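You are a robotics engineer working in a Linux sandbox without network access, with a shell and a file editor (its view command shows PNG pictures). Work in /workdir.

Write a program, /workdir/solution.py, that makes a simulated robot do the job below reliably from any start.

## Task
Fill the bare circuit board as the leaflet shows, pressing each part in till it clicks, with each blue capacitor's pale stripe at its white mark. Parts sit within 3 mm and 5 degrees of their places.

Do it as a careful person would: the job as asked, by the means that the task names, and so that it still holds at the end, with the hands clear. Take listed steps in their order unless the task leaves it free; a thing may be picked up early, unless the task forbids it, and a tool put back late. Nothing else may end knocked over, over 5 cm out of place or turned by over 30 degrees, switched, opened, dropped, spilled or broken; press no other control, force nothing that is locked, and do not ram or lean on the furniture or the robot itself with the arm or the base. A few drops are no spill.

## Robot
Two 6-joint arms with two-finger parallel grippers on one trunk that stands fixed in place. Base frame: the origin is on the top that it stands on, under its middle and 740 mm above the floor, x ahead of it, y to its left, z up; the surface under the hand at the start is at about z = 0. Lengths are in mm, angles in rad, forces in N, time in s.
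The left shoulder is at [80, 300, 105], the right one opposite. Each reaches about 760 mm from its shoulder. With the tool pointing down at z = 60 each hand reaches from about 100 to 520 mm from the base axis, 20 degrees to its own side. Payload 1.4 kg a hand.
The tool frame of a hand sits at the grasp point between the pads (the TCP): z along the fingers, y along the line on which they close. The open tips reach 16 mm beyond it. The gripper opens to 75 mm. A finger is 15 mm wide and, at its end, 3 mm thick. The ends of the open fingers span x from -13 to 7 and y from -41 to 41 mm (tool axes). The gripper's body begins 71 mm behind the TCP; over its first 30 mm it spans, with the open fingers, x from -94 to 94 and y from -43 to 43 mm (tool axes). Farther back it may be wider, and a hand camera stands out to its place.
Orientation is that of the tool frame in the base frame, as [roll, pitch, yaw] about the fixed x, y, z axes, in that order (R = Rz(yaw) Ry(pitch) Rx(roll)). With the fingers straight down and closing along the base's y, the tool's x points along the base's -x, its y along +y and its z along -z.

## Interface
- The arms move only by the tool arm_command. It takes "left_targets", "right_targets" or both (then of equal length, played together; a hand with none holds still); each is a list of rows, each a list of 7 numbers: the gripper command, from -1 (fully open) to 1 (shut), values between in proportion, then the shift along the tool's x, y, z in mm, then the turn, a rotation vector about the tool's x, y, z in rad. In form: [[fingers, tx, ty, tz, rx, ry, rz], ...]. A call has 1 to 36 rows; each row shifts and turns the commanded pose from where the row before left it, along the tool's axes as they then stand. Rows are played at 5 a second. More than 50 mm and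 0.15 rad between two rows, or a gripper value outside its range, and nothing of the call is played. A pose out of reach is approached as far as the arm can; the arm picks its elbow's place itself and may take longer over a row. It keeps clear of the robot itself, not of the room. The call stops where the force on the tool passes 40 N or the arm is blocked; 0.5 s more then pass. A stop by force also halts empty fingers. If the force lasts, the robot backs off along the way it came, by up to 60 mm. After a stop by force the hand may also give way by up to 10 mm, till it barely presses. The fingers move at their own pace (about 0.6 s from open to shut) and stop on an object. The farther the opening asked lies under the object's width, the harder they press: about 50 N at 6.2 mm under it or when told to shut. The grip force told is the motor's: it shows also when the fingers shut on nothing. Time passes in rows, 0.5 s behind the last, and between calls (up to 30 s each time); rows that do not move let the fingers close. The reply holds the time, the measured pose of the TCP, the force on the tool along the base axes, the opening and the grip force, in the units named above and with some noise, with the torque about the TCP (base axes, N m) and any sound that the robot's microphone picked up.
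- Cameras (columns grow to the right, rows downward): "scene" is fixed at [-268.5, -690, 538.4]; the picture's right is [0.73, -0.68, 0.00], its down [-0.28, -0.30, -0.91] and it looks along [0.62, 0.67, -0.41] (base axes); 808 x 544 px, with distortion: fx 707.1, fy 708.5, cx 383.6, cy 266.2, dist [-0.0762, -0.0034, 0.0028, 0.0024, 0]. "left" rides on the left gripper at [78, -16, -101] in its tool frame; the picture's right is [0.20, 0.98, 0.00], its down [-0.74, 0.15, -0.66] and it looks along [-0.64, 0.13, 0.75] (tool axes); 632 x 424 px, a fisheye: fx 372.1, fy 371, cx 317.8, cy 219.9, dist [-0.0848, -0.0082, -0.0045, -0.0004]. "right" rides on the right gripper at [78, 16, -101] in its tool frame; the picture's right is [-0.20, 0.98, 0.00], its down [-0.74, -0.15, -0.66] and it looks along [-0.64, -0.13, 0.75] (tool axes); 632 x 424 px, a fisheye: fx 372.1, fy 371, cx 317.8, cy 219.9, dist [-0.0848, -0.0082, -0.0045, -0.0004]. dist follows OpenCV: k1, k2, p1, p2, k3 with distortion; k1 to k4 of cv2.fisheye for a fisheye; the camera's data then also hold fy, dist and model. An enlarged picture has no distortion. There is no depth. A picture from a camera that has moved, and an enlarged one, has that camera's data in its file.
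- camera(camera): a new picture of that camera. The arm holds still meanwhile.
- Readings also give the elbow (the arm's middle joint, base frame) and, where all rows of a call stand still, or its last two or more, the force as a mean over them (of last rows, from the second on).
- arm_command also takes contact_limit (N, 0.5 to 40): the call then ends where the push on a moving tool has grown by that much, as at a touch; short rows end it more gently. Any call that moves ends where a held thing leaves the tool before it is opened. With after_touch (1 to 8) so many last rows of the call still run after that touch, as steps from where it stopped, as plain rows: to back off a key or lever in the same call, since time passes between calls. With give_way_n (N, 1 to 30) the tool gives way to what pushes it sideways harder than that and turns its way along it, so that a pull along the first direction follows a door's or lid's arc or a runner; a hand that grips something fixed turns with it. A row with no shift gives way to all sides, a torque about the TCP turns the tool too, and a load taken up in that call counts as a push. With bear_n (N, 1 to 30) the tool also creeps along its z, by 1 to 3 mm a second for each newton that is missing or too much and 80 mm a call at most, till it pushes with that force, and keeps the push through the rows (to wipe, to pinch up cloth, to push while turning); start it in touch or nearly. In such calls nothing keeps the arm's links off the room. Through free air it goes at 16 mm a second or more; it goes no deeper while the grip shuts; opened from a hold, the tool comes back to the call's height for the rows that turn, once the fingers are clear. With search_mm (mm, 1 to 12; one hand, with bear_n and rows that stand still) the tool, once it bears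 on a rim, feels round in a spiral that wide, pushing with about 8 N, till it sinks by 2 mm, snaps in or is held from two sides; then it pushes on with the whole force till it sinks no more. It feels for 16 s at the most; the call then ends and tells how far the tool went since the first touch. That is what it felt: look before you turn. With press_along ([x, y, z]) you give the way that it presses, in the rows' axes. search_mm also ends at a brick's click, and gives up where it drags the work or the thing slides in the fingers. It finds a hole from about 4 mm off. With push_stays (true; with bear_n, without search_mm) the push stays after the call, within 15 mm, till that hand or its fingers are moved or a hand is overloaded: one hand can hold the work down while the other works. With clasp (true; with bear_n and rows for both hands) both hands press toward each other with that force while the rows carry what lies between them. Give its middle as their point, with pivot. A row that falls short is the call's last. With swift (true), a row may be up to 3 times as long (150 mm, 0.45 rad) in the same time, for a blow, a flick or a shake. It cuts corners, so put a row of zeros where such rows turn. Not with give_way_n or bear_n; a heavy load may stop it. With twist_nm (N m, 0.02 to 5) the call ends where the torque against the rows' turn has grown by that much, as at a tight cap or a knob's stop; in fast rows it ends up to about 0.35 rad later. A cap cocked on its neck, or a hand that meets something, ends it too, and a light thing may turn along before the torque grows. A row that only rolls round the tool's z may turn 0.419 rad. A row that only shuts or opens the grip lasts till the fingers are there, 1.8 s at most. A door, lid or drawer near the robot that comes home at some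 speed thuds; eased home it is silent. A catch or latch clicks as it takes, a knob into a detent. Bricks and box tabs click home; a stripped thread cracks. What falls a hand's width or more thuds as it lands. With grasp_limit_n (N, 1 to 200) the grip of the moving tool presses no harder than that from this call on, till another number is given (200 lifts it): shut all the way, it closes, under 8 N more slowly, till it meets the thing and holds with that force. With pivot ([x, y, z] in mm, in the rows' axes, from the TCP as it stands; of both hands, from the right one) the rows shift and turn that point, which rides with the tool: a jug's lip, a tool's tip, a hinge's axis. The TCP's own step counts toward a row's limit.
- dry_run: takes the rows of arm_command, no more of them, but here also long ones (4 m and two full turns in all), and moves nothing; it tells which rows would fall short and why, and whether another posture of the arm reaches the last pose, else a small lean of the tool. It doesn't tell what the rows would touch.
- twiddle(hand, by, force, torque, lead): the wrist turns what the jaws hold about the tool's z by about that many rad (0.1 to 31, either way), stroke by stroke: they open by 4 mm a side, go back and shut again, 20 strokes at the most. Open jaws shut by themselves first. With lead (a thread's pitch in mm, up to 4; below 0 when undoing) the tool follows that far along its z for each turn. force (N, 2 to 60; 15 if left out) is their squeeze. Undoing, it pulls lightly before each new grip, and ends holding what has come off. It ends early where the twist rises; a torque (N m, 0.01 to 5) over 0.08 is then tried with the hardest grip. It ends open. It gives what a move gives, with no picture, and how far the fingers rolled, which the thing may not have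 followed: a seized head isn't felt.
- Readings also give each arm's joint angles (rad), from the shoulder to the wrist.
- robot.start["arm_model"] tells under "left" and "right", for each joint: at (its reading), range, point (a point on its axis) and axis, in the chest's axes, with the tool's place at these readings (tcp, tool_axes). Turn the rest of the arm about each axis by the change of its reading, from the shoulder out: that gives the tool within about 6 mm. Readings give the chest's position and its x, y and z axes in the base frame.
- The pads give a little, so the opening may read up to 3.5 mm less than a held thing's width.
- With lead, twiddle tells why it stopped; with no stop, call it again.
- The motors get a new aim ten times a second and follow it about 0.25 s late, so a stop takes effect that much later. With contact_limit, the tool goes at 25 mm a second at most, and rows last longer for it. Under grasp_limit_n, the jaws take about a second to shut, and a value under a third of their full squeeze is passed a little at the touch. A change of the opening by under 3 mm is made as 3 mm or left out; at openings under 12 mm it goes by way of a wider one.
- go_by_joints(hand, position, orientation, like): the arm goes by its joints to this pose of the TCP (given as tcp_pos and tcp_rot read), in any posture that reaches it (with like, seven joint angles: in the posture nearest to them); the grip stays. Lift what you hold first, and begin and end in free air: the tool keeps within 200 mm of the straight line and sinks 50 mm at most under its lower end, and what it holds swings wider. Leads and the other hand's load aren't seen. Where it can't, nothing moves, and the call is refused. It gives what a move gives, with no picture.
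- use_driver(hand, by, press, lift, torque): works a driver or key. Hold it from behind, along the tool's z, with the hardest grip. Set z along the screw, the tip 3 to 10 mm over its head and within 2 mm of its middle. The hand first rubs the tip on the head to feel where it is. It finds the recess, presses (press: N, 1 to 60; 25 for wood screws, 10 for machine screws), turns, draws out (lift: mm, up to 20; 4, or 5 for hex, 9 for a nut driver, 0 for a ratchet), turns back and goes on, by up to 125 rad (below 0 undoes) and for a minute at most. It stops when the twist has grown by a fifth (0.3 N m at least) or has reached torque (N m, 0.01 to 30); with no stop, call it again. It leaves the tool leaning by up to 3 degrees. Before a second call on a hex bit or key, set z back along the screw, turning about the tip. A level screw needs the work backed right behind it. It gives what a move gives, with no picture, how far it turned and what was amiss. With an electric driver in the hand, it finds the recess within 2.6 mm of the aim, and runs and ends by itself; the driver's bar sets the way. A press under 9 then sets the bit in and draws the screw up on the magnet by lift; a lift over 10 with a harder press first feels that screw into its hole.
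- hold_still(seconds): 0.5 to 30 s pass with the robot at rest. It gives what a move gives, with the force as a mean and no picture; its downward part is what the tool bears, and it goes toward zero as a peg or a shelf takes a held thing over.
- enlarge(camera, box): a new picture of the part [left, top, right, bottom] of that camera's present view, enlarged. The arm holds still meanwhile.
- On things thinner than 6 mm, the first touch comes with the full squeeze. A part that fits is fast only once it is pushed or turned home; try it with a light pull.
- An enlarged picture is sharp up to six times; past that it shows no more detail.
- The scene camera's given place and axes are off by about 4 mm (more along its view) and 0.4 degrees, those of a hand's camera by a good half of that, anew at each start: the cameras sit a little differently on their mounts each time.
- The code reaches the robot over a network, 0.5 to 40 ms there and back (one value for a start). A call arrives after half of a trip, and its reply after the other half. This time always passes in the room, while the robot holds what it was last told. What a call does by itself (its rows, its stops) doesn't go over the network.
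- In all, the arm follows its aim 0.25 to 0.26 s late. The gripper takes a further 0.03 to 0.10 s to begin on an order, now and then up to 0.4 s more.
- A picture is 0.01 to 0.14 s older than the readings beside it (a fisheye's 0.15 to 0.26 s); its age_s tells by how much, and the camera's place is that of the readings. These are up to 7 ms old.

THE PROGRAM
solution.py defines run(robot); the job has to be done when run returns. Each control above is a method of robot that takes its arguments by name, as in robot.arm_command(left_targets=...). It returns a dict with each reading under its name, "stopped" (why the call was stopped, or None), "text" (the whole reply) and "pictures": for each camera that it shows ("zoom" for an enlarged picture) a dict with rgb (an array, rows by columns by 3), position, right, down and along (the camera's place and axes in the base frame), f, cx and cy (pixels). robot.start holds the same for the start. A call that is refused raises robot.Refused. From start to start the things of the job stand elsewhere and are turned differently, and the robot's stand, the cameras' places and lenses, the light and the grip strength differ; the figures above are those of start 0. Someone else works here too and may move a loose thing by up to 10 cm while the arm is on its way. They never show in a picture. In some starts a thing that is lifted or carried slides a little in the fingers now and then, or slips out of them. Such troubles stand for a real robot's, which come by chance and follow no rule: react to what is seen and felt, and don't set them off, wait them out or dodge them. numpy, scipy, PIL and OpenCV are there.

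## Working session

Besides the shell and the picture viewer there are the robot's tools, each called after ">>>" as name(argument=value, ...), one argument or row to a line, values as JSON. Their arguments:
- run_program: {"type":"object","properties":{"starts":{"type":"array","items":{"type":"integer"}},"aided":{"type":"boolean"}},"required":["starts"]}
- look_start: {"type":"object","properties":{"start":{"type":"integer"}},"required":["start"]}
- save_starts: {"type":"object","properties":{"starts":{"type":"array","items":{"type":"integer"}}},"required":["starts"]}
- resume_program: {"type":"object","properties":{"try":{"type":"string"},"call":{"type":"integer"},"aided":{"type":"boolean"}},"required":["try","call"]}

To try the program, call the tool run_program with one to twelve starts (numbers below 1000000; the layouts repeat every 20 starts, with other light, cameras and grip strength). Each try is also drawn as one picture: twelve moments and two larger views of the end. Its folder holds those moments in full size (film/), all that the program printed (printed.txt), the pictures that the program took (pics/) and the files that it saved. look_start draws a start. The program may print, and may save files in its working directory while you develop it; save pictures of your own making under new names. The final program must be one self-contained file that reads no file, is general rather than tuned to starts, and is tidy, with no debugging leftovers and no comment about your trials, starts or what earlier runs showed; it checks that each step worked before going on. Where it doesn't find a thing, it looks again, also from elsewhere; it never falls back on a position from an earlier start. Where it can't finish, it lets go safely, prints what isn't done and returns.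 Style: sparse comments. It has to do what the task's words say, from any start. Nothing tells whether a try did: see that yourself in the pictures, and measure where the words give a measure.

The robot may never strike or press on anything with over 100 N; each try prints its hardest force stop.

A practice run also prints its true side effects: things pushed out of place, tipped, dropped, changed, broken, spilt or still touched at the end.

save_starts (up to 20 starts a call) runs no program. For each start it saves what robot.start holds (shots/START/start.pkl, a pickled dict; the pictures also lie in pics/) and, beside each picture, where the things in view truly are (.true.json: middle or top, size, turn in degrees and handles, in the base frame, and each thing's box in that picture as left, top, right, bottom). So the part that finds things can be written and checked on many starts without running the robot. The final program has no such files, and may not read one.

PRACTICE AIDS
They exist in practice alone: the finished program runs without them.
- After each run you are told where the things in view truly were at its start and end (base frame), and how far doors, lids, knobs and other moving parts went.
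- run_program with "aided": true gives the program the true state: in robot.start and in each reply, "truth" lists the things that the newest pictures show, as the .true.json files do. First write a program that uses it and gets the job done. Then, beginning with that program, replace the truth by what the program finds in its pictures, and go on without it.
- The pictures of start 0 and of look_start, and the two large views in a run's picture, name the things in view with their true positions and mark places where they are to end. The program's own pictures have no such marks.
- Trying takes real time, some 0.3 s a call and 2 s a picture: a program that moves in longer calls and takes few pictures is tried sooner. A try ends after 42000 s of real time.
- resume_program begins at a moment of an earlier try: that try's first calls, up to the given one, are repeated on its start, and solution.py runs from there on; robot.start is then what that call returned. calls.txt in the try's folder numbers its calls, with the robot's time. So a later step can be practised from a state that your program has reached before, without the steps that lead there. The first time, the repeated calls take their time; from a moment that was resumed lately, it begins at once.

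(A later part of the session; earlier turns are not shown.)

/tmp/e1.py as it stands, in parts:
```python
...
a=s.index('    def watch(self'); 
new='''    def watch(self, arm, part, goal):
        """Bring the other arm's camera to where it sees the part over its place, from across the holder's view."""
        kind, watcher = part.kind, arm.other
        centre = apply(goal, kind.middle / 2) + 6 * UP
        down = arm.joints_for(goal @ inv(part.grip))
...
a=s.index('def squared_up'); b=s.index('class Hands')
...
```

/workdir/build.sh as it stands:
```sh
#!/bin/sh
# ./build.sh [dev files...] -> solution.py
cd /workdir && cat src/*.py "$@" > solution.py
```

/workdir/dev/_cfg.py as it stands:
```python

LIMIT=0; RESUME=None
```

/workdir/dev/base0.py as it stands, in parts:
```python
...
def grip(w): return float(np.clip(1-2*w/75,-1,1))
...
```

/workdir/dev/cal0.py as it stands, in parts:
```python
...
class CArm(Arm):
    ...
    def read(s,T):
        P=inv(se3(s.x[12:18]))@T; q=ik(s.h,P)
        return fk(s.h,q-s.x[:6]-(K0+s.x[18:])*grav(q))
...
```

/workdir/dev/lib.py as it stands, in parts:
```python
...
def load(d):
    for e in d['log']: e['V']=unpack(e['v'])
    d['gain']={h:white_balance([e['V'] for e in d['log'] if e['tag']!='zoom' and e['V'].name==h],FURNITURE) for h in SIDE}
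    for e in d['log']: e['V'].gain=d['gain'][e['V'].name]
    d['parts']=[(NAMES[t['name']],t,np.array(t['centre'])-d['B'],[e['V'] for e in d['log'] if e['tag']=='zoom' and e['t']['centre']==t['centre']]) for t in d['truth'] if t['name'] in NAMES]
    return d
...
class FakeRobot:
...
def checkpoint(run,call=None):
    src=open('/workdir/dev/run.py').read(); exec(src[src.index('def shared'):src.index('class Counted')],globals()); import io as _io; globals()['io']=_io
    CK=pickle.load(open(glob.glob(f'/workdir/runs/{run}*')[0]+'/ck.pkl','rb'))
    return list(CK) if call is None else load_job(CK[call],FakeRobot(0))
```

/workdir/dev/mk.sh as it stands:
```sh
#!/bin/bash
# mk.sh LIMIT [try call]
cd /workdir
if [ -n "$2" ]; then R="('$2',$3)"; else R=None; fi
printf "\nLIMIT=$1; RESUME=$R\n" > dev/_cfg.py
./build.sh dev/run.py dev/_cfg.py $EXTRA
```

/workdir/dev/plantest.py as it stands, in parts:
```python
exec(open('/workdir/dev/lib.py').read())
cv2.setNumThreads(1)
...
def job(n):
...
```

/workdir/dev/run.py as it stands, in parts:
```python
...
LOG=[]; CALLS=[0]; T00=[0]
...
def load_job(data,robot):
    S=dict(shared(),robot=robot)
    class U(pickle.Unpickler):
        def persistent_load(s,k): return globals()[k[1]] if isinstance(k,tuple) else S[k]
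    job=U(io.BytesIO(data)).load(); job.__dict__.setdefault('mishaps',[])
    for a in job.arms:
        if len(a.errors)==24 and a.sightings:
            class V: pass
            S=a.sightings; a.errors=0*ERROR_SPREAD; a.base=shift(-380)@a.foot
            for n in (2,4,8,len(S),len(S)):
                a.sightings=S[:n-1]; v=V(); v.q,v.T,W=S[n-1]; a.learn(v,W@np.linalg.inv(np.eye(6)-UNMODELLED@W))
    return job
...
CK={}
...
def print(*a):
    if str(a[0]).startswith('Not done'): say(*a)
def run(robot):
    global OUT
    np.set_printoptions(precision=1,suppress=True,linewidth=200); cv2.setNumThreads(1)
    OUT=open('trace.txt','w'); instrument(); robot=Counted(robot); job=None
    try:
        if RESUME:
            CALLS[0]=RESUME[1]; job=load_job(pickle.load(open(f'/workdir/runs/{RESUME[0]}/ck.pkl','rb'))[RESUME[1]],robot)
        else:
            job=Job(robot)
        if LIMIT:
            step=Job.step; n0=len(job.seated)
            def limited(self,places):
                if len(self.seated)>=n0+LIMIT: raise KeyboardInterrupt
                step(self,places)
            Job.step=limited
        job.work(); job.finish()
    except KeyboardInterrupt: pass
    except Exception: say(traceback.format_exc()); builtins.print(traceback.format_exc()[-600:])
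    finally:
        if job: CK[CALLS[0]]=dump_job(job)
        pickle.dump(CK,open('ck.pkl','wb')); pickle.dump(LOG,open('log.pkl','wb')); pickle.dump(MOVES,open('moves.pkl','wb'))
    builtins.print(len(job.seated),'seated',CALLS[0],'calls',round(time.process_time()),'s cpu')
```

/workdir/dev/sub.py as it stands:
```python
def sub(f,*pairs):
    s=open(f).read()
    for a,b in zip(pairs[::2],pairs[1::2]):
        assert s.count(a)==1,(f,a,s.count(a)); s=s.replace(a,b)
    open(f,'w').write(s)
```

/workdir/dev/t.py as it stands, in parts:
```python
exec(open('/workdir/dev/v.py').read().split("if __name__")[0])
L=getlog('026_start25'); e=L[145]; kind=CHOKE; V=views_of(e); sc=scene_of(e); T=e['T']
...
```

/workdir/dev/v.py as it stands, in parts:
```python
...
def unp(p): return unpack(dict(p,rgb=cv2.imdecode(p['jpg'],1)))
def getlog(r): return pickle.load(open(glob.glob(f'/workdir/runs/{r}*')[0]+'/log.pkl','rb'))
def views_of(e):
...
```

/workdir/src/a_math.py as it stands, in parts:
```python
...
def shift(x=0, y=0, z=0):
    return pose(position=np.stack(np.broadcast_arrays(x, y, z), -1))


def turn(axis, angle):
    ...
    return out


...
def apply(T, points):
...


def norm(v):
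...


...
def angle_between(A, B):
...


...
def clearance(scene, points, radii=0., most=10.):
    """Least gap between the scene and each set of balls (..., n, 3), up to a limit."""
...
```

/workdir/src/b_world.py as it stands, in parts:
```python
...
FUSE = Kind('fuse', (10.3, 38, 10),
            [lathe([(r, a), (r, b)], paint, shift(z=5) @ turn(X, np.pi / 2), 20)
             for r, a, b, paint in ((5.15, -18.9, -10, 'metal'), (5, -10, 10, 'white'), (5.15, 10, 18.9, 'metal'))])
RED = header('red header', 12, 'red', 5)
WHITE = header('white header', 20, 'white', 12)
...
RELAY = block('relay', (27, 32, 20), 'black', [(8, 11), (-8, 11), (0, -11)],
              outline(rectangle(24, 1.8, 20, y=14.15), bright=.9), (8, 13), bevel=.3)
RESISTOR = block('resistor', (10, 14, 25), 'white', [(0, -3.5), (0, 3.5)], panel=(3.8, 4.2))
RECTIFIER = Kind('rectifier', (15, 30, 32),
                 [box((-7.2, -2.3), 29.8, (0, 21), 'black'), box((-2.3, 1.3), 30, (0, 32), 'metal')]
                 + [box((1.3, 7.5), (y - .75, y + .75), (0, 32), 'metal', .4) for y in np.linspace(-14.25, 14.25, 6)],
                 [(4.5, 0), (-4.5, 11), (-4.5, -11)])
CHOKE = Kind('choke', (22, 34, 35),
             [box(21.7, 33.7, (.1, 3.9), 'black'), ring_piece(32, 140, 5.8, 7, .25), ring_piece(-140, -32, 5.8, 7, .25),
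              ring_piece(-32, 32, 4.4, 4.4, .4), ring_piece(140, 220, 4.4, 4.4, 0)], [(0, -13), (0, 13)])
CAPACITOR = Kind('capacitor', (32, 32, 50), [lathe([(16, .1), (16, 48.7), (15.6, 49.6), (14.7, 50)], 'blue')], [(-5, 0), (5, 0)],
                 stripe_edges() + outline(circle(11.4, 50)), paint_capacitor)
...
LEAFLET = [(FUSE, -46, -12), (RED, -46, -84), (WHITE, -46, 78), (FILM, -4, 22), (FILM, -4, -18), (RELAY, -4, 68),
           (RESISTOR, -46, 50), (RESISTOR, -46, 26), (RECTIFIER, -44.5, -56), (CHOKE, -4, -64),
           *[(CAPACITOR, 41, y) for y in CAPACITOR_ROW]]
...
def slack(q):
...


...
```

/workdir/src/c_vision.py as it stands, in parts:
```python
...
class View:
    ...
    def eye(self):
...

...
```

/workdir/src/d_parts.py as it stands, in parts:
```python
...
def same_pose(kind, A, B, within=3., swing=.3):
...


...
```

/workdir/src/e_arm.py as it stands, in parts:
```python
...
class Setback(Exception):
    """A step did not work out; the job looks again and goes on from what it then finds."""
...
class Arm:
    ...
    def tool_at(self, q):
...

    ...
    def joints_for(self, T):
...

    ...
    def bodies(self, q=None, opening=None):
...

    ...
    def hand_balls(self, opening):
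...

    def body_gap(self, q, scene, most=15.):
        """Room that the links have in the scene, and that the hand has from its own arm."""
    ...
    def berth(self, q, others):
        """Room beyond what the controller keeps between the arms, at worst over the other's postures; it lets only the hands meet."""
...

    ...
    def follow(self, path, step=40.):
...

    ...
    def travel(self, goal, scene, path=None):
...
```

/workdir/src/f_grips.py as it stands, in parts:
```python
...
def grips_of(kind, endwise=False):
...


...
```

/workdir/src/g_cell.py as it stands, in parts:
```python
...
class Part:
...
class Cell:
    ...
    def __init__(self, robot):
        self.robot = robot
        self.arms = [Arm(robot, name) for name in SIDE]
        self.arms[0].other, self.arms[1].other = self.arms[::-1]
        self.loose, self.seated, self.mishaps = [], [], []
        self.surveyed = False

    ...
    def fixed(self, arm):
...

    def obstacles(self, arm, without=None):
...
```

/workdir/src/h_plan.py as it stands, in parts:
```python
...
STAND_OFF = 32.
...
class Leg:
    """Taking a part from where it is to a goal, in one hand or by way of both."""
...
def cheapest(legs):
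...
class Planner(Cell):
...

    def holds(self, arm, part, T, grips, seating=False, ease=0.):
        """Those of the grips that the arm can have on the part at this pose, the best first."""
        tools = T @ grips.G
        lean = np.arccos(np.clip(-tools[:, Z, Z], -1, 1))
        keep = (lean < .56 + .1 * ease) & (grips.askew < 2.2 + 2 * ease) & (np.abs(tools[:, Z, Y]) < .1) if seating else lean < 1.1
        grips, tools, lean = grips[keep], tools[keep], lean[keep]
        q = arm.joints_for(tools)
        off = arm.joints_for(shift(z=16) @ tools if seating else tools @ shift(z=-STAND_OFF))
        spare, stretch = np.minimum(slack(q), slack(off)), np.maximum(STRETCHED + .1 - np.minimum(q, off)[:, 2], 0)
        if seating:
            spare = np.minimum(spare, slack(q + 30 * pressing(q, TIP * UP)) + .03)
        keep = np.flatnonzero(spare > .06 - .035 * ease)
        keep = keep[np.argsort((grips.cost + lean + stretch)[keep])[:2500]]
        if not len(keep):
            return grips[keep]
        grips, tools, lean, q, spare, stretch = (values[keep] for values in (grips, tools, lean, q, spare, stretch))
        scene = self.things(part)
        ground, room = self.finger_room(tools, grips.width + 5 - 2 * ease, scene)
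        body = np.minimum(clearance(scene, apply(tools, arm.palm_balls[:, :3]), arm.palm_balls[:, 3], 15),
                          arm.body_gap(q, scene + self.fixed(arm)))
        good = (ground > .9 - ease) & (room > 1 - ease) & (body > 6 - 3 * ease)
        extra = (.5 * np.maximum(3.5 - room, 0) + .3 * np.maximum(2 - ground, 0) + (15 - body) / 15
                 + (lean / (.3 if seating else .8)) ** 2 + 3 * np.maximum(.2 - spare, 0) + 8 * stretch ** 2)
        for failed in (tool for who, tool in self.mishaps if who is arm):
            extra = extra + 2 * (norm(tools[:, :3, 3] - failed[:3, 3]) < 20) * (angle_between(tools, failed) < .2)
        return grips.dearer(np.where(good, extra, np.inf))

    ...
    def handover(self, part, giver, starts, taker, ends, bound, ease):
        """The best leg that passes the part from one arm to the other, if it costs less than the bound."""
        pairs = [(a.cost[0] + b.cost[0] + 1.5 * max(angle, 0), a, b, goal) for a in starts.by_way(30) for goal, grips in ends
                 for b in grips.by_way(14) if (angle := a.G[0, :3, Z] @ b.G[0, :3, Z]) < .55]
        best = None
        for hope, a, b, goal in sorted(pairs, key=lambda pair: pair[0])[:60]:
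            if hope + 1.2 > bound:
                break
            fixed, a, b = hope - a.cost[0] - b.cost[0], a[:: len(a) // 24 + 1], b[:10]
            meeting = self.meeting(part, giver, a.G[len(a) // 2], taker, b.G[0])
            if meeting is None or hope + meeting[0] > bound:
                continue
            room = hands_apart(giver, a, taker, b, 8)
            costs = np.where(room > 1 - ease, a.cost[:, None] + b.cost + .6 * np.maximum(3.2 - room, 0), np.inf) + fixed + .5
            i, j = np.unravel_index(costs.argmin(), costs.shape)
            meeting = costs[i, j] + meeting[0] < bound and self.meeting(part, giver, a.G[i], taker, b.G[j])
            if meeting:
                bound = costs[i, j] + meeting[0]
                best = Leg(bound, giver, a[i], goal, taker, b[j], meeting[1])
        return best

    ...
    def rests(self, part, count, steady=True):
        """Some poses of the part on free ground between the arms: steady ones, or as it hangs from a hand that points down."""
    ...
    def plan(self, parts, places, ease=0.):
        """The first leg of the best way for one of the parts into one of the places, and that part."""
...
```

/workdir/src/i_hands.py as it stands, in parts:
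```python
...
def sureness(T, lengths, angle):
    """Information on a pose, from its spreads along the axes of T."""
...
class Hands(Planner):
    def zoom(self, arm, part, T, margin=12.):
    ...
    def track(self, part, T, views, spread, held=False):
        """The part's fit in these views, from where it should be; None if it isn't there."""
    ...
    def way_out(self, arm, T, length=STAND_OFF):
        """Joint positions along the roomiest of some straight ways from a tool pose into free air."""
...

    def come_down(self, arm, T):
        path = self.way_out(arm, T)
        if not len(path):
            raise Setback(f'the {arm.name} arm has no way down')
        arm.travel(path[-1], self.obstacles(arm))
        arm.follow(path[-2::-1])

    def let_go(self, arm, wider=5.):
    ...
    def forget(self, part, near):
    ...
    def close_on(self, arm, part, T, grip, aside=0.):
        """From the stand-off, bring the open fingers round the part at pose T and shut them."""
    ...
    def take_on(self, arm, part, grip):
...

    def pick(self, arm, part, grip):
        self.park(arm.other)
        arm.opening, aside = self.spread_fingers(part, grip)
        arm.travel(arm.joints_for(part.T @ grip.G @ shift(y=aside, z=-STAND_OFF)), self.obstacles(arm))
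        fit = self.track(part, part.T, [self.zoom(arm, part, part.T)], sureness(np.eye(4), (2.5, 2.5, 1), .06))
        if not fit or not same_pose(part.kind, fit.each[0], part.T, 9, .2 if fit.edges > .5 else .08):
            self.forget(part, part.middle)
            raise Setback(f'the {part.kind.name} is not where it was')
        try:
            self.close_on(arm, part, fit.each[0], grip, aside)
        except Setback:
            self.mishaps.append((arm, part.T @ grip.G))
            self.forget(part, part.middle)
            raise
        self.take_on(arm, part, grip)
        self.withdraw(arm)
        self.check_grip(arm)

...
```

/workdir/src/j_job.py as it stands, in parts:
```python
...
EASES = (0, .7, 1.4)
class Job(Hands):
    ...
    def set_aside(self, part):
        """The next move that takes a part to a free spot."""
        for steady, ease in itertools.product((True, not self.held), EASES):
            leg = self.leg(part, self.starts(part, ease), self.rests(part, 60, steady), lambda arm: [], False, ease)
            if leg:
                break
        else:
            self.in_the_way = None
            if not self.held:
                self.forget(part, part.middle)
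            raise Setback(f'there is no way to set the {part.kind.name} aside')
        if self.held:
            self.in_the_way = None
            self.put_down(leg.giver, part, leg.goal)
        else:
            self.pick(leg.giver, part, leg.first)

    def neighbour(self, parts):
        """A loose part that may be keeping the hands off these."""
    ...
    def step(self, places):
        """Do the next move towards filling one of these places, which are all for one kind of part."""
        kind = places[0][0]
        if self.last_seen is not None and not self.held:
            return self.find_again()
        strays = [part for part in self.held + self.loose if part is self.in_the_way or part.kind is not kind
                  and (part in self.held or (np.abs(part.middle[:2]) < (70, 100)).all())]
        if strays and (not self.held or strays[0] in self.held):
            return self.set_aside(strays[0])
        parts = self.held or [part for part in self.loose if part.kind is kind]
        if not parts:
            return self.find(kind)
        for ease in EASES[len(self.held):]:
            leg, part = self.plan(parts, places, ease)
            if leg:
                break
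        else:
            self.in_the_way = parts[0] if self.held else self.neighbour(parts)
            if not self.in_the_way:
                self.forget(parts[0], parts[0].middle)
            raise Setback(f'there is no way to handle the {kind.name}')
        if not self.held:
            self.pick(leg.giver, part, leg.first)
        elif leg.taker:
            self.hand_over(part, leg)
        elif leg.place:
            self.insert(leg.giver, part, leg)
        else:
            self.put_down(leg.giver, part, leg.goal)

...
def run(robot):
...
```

```bash
cd /workdir && python - <<'E'
exec(open('dev/sub.py').read())
sub('src/h_plan.py',
"""    def holds(self, arm, part, T, grips, seating=False, ease=0.):
""","""    def elbow_room(self, arm, q):
        \"\"\"Room that the arm has to spare from the trunk and from the other arm at rest.\"\"\"
        points, radii = arm.hand_balls(30)
        robot = self.fixed(arm) + arm.other.bodies(arm.other.home)[:1]
        return np.minimum(clearance(robot, apply(arm.tool_at(q), points[::-3]), radii[::-3], 25), arm.berth(q, [arm.other.home]))

    def holds(self, arm, part, T, grips, seating=False, ease=0.):
""",
"""        grips, tools, lean, q, spare, stretch = (values[keep] for values in (grips, tools, lean, q, spare, stretch))
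""","""        grips, tools, lean, q, off, spare, stretch = (values[keep] for values in (grips, tools, lean, q, off, spare, stretch))
""",
"""        for failed in (tool for who, tool in self.mishaps if who is arm):
            extra = extra + 2 * (norm(tools[:, :3, 3] - failed[:3, 3]) < 20) * (angle_between(tools, failed) < .2)
""","""        if good.any():
            apart = np.minimum(self.elbow_room(arm, q[good]), self.elbow_room(arm, off[good]))
            extra[good] += np.where(apart > 14 - 10 * ease, (25 - apart) / 10, np.inf)
        for failed in (tool for who, tool in self.mishaps if who is arm):
            angle = angle_between(tools, failed)
            extra = extra + (norm(tools[:, :3, 3] - failed[:3, 3]) < 20) * (1.4 * (angle < .2) + .6 * (angle < .8))
""",
"costs = np.where(room > 1 - ease, a.cost","costs = np.where(room > max(1 - ease, .3), a.cost")
sub('src/g_cell.py',"self.loose, self.seated, self.mishaps = [], [], []","self.loose, self.seated, self.mishaps, self.unseen = [], [], [], []")
sub('src/i_hands.py',
"""    def come_down(self, arm, T):
        path = self.way_out(arm, T)
        if not len(path):
            raise Setback(f'the {arm.name} arm has no way down')
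        arm.travel(path[-1], self.obstacles(arm))
        arm.follow(path[-2::-1])
""","""    @contextlib.contextmanager
    def going_for(self, arm, tool):
        \"\"\"After a setback on the way to a tool pose, later plans shun it.\"\"\"
        try:
            yield
        except Setback:
            self.mishaps.append((arm, tool))
            raise

    def come_down(self, arm, T):
        with self.going_for(arm, T):
            path = self.way_out(arm, T)
            if not len(path):
                raise Setback(f'the {arm.name} arm has no way down')
            arm.travel(path[-1], self.obstacles(arm))
            arm.follow(path[-2::-1])
""",
"""        arm.travel(arm.joints_for(part.T @ grip.G @ shift(y=aside, z=-STAND_OFF)), self.obstacles(arm))
        fit = self.track(part, part.T, [self.zoom(arm, part, part.T)], sureness(np.eye(4), (2.5, 2.5, 1), .06))
        if not fit or not same_pose(part.kind, fit.each[0], part.T, 9, .2 if fit.edges > .5 else .08):
            self.forget(part, part.middle)
            raise Setback(f'the {part.kind.name} is not where it was')
        try:
            self.close_on(arm, part, fit.each[0], grip, aside)
        except Setback:
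            self.mishaps.append((arm, part.T @ grip.G))
            self.forget(part, part.middle)
            raise
        self.take_on(arm, part, grip)
""","""        with self.going_for(arm, part.T @ grip.G):
            arm.travel(arm.joints_for(part.T @ grip.G @ shift(y=aside, z=-STAND_OFF)), self.obstacles(arm))
            try:
                self.close_on(arm, part, self.confirm(arm, part), grip, aside)
            except Setback:
                self.forget(part, part.middle)
                raise
        self.take_on(arm, part, grip)
""",
"""    def pick(self, arm, part, grip):
""","""    def confirm(self, arm, part):
        \"\"\"The lying part's pose as the hand over it sees it. One that is hard to see from there is believed once it was found twice more.\"\"\"
        kind = part.kind
        fit = self.track(part, part.T, [self.zoom(arm, part, part.T)], sureness(np.eye(4), (2.5, 2.5, 1), .06))
        if fit and same_pose(kind, fit.each[0], part.T, 9, .2 if fit.edges > .5 else .08):
            return fit.each[0]
        if sum(other.kind is kind and same_pose(kind, other.T, part.T, 2, .1) for other in self.unseen) > 1:
            return part.T
        self.unseen.append(part)
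        raise Setback(f'the {kind.name} is not where it was')

    def pick(self, arm, part, grip):
""")
sub('src/j_job.py',
"""        for steady, ease in itertools.product((True, not self.held), EASES):
            leg = self.leg(part, self.starts(part, ease), self.rests(part, 60, steady), lambda arm: [], False, ease)
            if leg:
""","""        for steady, ease in itertools.product((True, False), EASES):
            starts = self.starts(part, ease)
            leg = (self.leg(part, starts, self.rests(part, 60, steady), lambda arm: [], False, ease) if steady or self.held else
                   cheapest(Leg(grips.cost[0], arm, grips[0], None) for arm, grips in starts.items()))
            if leg:
""",
"""            self.in_the_way = parts[0] if self.held else self.neighbour(parts)
            if not self.in_the_way:
                self.forget(parts[0], parts[0].middle)
""","""            self.in_the_way = not self.held and self.neighbour(parts) or parts[0]
""")
sub('dev/run.py',
"pickle.dump(CK,open('ck.pkl','wb')); pickle.dump(LOG,open('log.pkl','wb')); pickle.dump(MOVES,open('moves.pkl','wb'))",
"""pickle.dump(MOVES,open('moves.pkl','wb')); K=list(CK.items())
        for i in range(0,len(K),20): pickle.dump(dict(K[i:i+20]),open(f'ck{i//20:02d}.pkl','wb'))
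        for i in range(0,len(LOG),16): pickle.dump(LOG[i:i+16],open(f'log{i//16:02d}.pkl','wb'))""",
"pickle.load(open(f'/workdir/runs/{RESUME[0]}/ck.pkl','rb'))[RESUME[1]]",
"{k:v for f in __import__('glob').glob(f'/workdir/runs/{RESUME[0]}/ck*.pkl') for k,v in pickle.load(open(f,'rb')).items()}[RESUME[1]]",
"job.__dict__.setdefault('mishaps',[])","job.__dict__.setdefault('mishaps',[]); job.__dict__.setdefault('unseen',[])")
sub('dev/lib.py',"CK=pickle.load(open(glob.glob(f'/workdir/runs/{run}*')[0]+'/ck.pkl','rb'))",
"CK={k:v for f in sorted(glob.glob(glob.glob(f'/workdir/runs/{run}*')[0]+'/ck*.pkl')) for k,v in pickle.load(open(f,'rb')).items()}")
sub('dev/v.py',"def getlog(r): return pickle.load(open(glob.glob(f'/workdir/runs/{r}*')[0]+'/log.pkl','rb'))",
"def getlog(r): return [e for f in sorted(glob.glob(glob.glob(f'/workdir/runs/{r}*')[0]+'/log*.pkl')) for e in pickle.load(open(f,'rb'))]")
E
cat dev/plantest.py; ls runs/*/found.pkl; cat src/f_grips.py | sed -n 1,45p; df -h . | tail -1
```

```text
exec(open('/workdir/dev/lib.py').read())
cv2.setNumThreads(1)
import multiprocessing as mp
def cells():
    for s in (0,2): c,d=restore(f'runs/020_start{s}/found.pkl',s); c.__class__=Planner; yield s,c
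    F=pickle.load(open('dev/fits.pkl','rb'))
    for d in datasets():
        c=Planner(FakeRobot(int(d['id'])%20)); c.surveyed=True
        for a in c.arms: vars(a).update(d['arms'][a.name]); a.errors[18:]=0; a.q=a.aim=a.home; a.opening=a.width=0
        c.loose=[Part(BY[v[7]],v[0]) for (i,n),v in F.items() if i==d['id']]; yield d['id'],c
def job(n):
    s,c=C[n]; S=f'{s}:'; todo=list(LEAFLET); fails=0
    while todo:
        kind=todo[0][0]; parts=[p for p in c.loose if p.kind is kind]; places=[p for p in todo if p[0] is kind]
        if not parts: todo.pop(0); continue
        t0=time.process_time(); leg,p=c.plan(parts,places)
        if not leg: leg,p=c.plan(parts,places,.7); S+=' E'
        dt=time.process_time()-t0
        if leg is None: S+=f' [{kind.name[:3]} NONE {[len(g) for q in parts for g in c.starts(q).values()]} {dt:.0f}s]'; todo.pop(0); c.loose.remove(parts[0]); continue
        S+=f" {kind.name[:3]}:{leg.giver.name[0]}{leg.taker.name[0] if leg.taker else ''}{'' if leg.place else '>put'} {leg.cost:.1f}"+(f'/{dt:.0f}s' if dt>3 else ''); p.T=leg.goal
        if leg.place: todo.remove(leg.place); c.loose.remove(p); c.seated.append(p)
        else:
            fails+=1
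            if fails>12: break
    return S
if __name__=='__main__':
    t0=time.time(); print({k.name[:3]:len(grips_of(k)) for k in KINDS},time.time()-t0); C=list(cells())
    for S in mp.get_context('fork').Pool(2).imap(job,[int(a) for a in sys.argv[1:]] or range(len(C))): print(S,flush=True)
runs/020_start1/found.pkl


# ---------------------------------------------------------------- grips

class Grips:
    """Holds on a part: the tool's pose in its frame, the width, a cost, the offset from the pins' axis, and the way it is turned."""

    def __init__(self, G, width, cost, askew, way):
        self.G, self.width, self.cost, self.askew, self.way = G, width, cost, askew, way

    def __getitem__(self, index):
        return Grips(*(values[index] for values in vars(self).values()))

    def __len__(self):
        return len(self.G)

    def dearer(self, extra):
        grips = Grips(self.G, self.width, self.cost + extra, self.askew, self.way)
        return grips[np.argsort(grips.cost)[:np.isfinite(grips.cost).sum()]]

    def by_way(self, most):
        return [self[self.way == way] for way in list(dict.fromkeys(self.way))[:most]]


def faces(kind):
    """Where the pads can bear: closing axis, its span, the patch along the other axes, its worth, and the fingers' lowest z."""
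    half, height = kind.size[:2] / 2, kind.size[Z]
    return {FUSE: [(X, (-5, 5), (-9, 9), (4, 6), 4, -99)],
            CAPACITOR: [(X, (-16, 16), (-1, 1), (1, 49), 4, -99)],
            RECTIFIER: [(X, (-2.3, 7.5), (-15, 15), (21, 32), 1, 22.5), (X, (-7.2, 7.5), (-15, 15), (0, 21), .5, -99),
                        (Y, (-15, 15), (-2.3, 7.5), (0, 32), 1, -99)],
            CHOKE: [(X, (-6.5, 6.5), (-10, 10), (14, 33), .7, 6), (Y, (-16.5, 16.5), (-5, 5), (17, 21), 3.5, -99)],
            }.get(kind, [(axis, (-half[axis], half[axis]), (-half[1 - axis], half[1 - axis]), (0, height), 1, -99) for axis in (X, Y)])


def end_faces(kind):
    """The same for taking a part by its ends, where its sides can't be got at."""
    return {FUSE: [(Y, (-19, 19), (-2, 2), (3, 7), 2, -99)],
            CHOKE: [(Z, (0, 35.5), (-4, 4), (-3, 3), .6, -99)],
            }.get(kind, [(Z, (-PIN, kind.size[Z]), (x - 1.5, x + 1.5), (y - 1.5, y + 1.5), 3.2, -99)
                         for x, y in kind.pins[:1 if kind is RECTIFIER else 3]])


def grips_on(kind, axis, span, across, up, worth, floor):
    patch = grid([np.mean(span)], *(np.arange(low + .5, high) for low, high in (across, up)))
/dev/vda        252G  1.9G   80G   3% /
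```

```bash
cd /workdir && cat > dev/nearplan.py <<'E'
exec(open('/workdir/dev/lib.py').read())
cv2.setNumThreads(1)
import multiprocessing as mp
def cell(B):
    c=Job(FakeRobot(0)); c.surveyed=True
    for a in c.arms: a.base=shift(-B[0],-B[1])@a.foot; a.q=a.aim=a.home; a.opening=a.width=0
    return c
cases=[((353,-70),FUSE,(125,-171)),((403,-70),RECTIFIER,(186,-252)),((403,-70),RESISTOR,(232,2)),((403,-70),CHOKE,(164,-35)),((353,-70),RED,(175,-117)),((403,-70),FUSE,(190,-310)),((403,30),RELAY,(185,215)),((403,-20),RED,(195,-259)),((353,-70),CAPACITOR,(125,0)),((353,-70),WHITE,(125,20))]
def job(n):
    B,kind,p=cases[n]; c=cell(B); S=f'{kind.name}{p}:'; R=np.random.default_rng(n)
    for rep in range(5):
        part=Part(kind,np.eye(4)); T=c.rests(part,1)[0]; m=apply(T,kind.middle); xy=np.array(p)-B
        T=shift(*(xy-m[:2]))@T; T=shift(z=(15 if xy[0]>-190 else 0)-apply(T,kind.body.corners)[:,2].min())@T; part.T=T; c.loose=[part]
        t=time.process_time()
        for ease in EASES:
            leg,_=c.plan([part],[q for q in LEAFLET if q[0] is kind],ease)
            if leg: break
        S+=f" | e{ease} "+(f"{leg.giver.name[0]}{leg.taker.name[0] if leg.taker else ''}{'' if leg.place else '>put'} {leg.cost:.1f} room{c.elbow_room(leg.giver,leg.giver.joints_for((T@leg.first.G)[None]))[0]:.0f}" if leg else f'NONE{[len(g) for g in c.starts(part,1.4).values()]}')+f' {time.process_time()-t:.0f}s'
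    return S
for S in mp.get_context('fork').Pool(2).imap(job,range(len(cases))): print(S,flush=True)
E
timeout 570 python dev/nearplan.py
```

```text
fuse(125, -171): | e0.7 r 2.5 room25 3s | e0 r 1.3 room25 1s | e0.7 r 2.0 room25 3s | e0 r 1.3 room25 1s | e0 r 1.3 room25 2s
rectifier(186, -252): | e0 r>put 3.5 room25 2s | e0 r>put 2.5 room25 1s | e0 rl 6.9 room25 0s | e0.7 rl 6.2 room25 1s | e0.7 rl 6.5 room25 0s
resistor(232, 2): | e0 lr 4.3 room25 7s | e0 lr 4.3 room25 5s | e0 lr 5.2 room25 6s | e0 rl 4.3 room25 4s | e0 rl 5.2 room25 6s
choke(164, -35): | e0 lr 1.5 room25 2s | e0 lr 1.1 room25 0s | e0 lr 1.5 room25 1s | e0 lr 1.5 room25 1s | e0 lr 1.0 room25 0s
red header(175, -117): | e0 rl 6.6 room25 5s | e0 lr 6.4 room25 3s | e0 lr 6.4 room25 3s | e0 rl 6.6 room25 4s | e0 lr 6.4 room25 3s
fuse(190, -310): | e0 r 1.3 room25 1s | e1.4 NONE[] 2s | e1.4 NONE[] 2s | e0 r 1.7 room25 1s | e0 r 1.3 room25 1s
relay(185, 215): | e0 l 0.1 room25 1s | e0 l 0.1 room25 0s | e0 r>put 1.1 room23 3s | e0 l 0.1 room25 0s | e0 lr 4.0 room25 0s
red header(195, -259): | e0.7 r>put 2.9 room25 46s | e0 rl 8.1 room25 4s | e0.7 r>put 2.3 room25 30s | e1.4 r>put 2.6 room25 43s | e0 rl 9.0 room25 16s
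capacitor(125, 0): | e0 l>put 0.5 room25 10s | e0 rl 3.5 room25 8s | e0 l>put 0.5 room25 9s | e0 lr 1.7 room25 3s | e0 lr 1.4 room25 3s
white header(125, 20): | e0 rl 5.8 room18 5s | e0 r>put 1.6 room20 5s | e0 lr 5.9 room25 2s | e0 lr 5.5 room16 2s | e0 lr 5.9 room25 1s
```

```bash
cd /workdir && cat > dev/t1.py <<'E'
exec(open('/workdir/dev/nearplan.py').read().split('cases=')[0])
B=(403,-70); c=cell(B)
for p in ((194,-310),(170,-300)):
  for ang in range(0,180,20):
    part=Part(FUSE,shift(p[0]-B[0],p[1]-B[1])@turn(Z,np.radians(ang-90))); c.loose=[part]
    print(p,ang,[{a.name[0]:len(g) for a,g in c.starts(part,e).items()} for e in EASES],end=' ')
    arm=c.arms[1]; tools=part.T@grips_of(FUSE,True).G; tools=tools[-tools[:,2,2]>.45]; q=arm.joints_for(tools); off=arm.joints_for(tools@shift(z=-32)); ok=np.minimum(slack(q),slack(off))>.01
    print(ok.sum(),(arm.body_gap(q[ok],c.fixed(arm))>2).sum() if ok.any() else '')
E
python dev/t1.py
```

```text
(194, -310) 0 [{}, {}, {}] 7611 2641
(194, -310) 20 [{}, {}, {}] 7984 2634
(194, -310) 40 [{}, {}, {'r': 1}] 8406 3372
(194, -310) 60 [{'r': 19}, {'r': 35}, {'r': 55}] 8802 5019
(194, -310) 80 [{'r': 32}, {'r': 50}, {'r': 83}] 8599 5563
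(194, -310) 100 [{'r': 32}, {'r': 52}, {'r': 75}] 8605 5596
(194, -310) 120 [{'r': 9}, {'r': 32}, {'r': 58}] 8596 4878
(194, -310) 140 [{}, {}, {'r': 1}] 8241 3371
(194, -310) 160 [{}, {}, {}] 7927 2700
(170, -300) 0 [{}, {}, {}] 8220 1638
(170, -300) 20 [{}, {}, {}] 8624 1590
(170, -300) 40 [{}, {}, {}] 9130 1924
(170, -300) 60 [{}, {'r': 4}, {'r': 8}] 9081 3185
(170, -300) 80 [{'r': 15}, {'r': 29}, {'r': 48}] 8802 4363
(170, -300) 100 [{'r': 17}, {'r': 35}, {'r': 56}] 8802 4626
(170, -300) 120 [{'r': 16}, {'r': 28}, {'l': 1, 'r': 44}] 9081 3920
(170, -300) 140 [{}, {'r': 4}, {'r': 7}] 9130 2815
(170, -300) 160 [{}, {}, {}] 8624 1797
```

```bash
cd /workdir && python - <<'E'
exec(open('dev/sub.py').read())
sub('src/h_plan.py',"[keep])[:2500]]","[keep])[:2500 if seating or not ease else None]]")
E
time python dev/t1.py; sed -n 45,82p src/f_grips.py
```

```text
(194, -310) 0 [{}, {}, {}] 7611 2641
(194, -310) 20 [{}, {}, {}] 7984 2634
(194, -310) 40 [{}, {'r': 1}, {'r': 7}] 8406 3372
(194, -310) 60 [{'r': 19}, {'r': 83}, {'r': 142}] 8802 5019
(194, -310) 80 [{'r': 32}, {'r': 154}, {'r': 248}] 8599 5563
(194, -310) 100 [{'r': 32}, {'r': 151}, {'r': 231}] 8605 5596
(194, -310) 120 [{'r': 9}, {'r': 67}, {'r': 129}] 8596 4878
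(194, -310) 140 [{}, {'r': 2}, {'r': 8}] 8241 3371
(194, -310) 160 [{}, {}, {}] 7927 2700
(170, -300) 0 [{}, {'r': 14}, {'r': 29}] 8220 1638
(170, -300) 20 [{}, {'r': 9}, {'r': 19}] 8624 1590
(170, -300) 40 [{}, {'r': 7}, {'r': 14}] 9130 1924
(170, -300) 60 [{}, {'r': 12}, {'r': 33}] 9081 3185
(170, -300) 80 [{'r': 15}, {'r': 76}, {'r': 138}] 8802 4363
(170, -300) 100 [{'r': 17}, {'r': 99}, {'r': 176}] 8802 4626
(170, -300) 120 [{'r': 16}, {'r': 69}, {'l': 1, 'r': 115}] 9081 3920
(170, -300) 140 [{}, {'r': 12}, {'r': 25}] 9130 2815
(170, -300) 160 [{}, {'r': 3}, {'r': 10}] 8624 1797
    patch = grid([np.mean(span)], *(np.arange(low + .5, high) for low, high in (across, up)))
    patch = patch[:, [(0, 1, 2), (1, 0, 2), (1, 2, 0)][axis]]
    closing = pose(position=patch.mean(0)) @ [turn(Z, np.pi / 2), np.eye(4), turn(X, np.pi / 2)][axis] @ FLIP
    step = 1.5 if kind.size.max() < 26 else 3.
    offsets = grid(np.arange(-6, 7) * step, [0], np.arange(12.5 + 6 * step, -2, -step / (2 if kind is FUSE else 1)))
    for flip, lean in grid((0, np.pi), np.arange(24) * np.pi / 12):
        base = closing @ turn(Z, flip) @ turn(Y, lean)
        x, _, z = np.moveaxis(apply(inv(base), patch) + offsets[:, None], -1, 0)
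        inside = (z < TIP - 1) & (z > -8) & (x < 5.5) & (x > finger_section(z)[0] + 1)
        area, G = inside.sum(1) * worth, base @ pose(position=-offsets)
        keep = (area > 26) & (apply(G, FINGER_POINTS)[..., Z].min(1) > floor)
        centre = inside[keep] @ patch / inside[keep].sum(1)[:, None]
        depth = -apply(inv(G[keep]), kind.bulk.corners)[..., Z].min(1)
        cost = (1.2 * np.log(np.maximum(140 / area[keep], 1)) + (norm(centre - kind.middle) / 22) ** 2
                + np.clip(depth - 8, 0, 30) / 25 + .01 * np.abs(offsets[keep, X]))
        yield G[keep], np.full(keep.sum(), np.ptp(span)), cost, np.abs(centre[:, int(axis == X)])


@functools.cache
def grips_of(kind, endwise=False):
    axis = {FUSE: Y, CAPACITOR: Z}.get(kind)
    spins = [np.eye(4)] if axis is None else about(kind.middle, np.outer(np.arange(12) * np.pi / 12, np.eye(6)[3 + axis]))
    rows = [(spin @ G, *rest) for face in faces(kind) for G, *rest in grips_on(kind, *face) for spin in spins]
    rows += [row for face in end_faces(kind) * endwise for row in grips_on(kind, *face)]
    return Grips(*(np.concatenate(column) for column in zip(*rows)), np.repeat(np.arange(len(rows)), [len(row[0]) for row in rows]))


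def hands_apart(giver, first, taker, second, opening):
    """Room between two hands on one part, while the second comes in open and closes and the first backs off."""
    gaps = []
    for G, width in zip(first.G, first.width):
        hand = giver.hand_bodies(G, width)
        fingers = [apply(second.G @ shift(z=-back), finger_pairs(second.width + wider))
                   for back, wider in ((0, 0), (0, opening), (12, opening))]
        gap = clearance(hand, np.concatenate(fingers, 1), 0, 4)
        gap = np.minimum(gap, clearance(giver.hand_bodies(G @ shift(z=-12), width + 8)[:2], fingers[0], 0, 4))
        gaps.append(np.minimum(gap, clearance(hand, apply(second.G, taker.palm_balls[:, :3]), taker.palm_balls[:, 3] + 6, 4)))
    return np.array(gaps)
real	0m23.885s
user	0m41.302s
sys	0m2.457s
```

```bash
cd /workdir && dev/mk.sh 0 && python -c "import solution" && cp -r src dev/src_037
```

```text
(no output)
```

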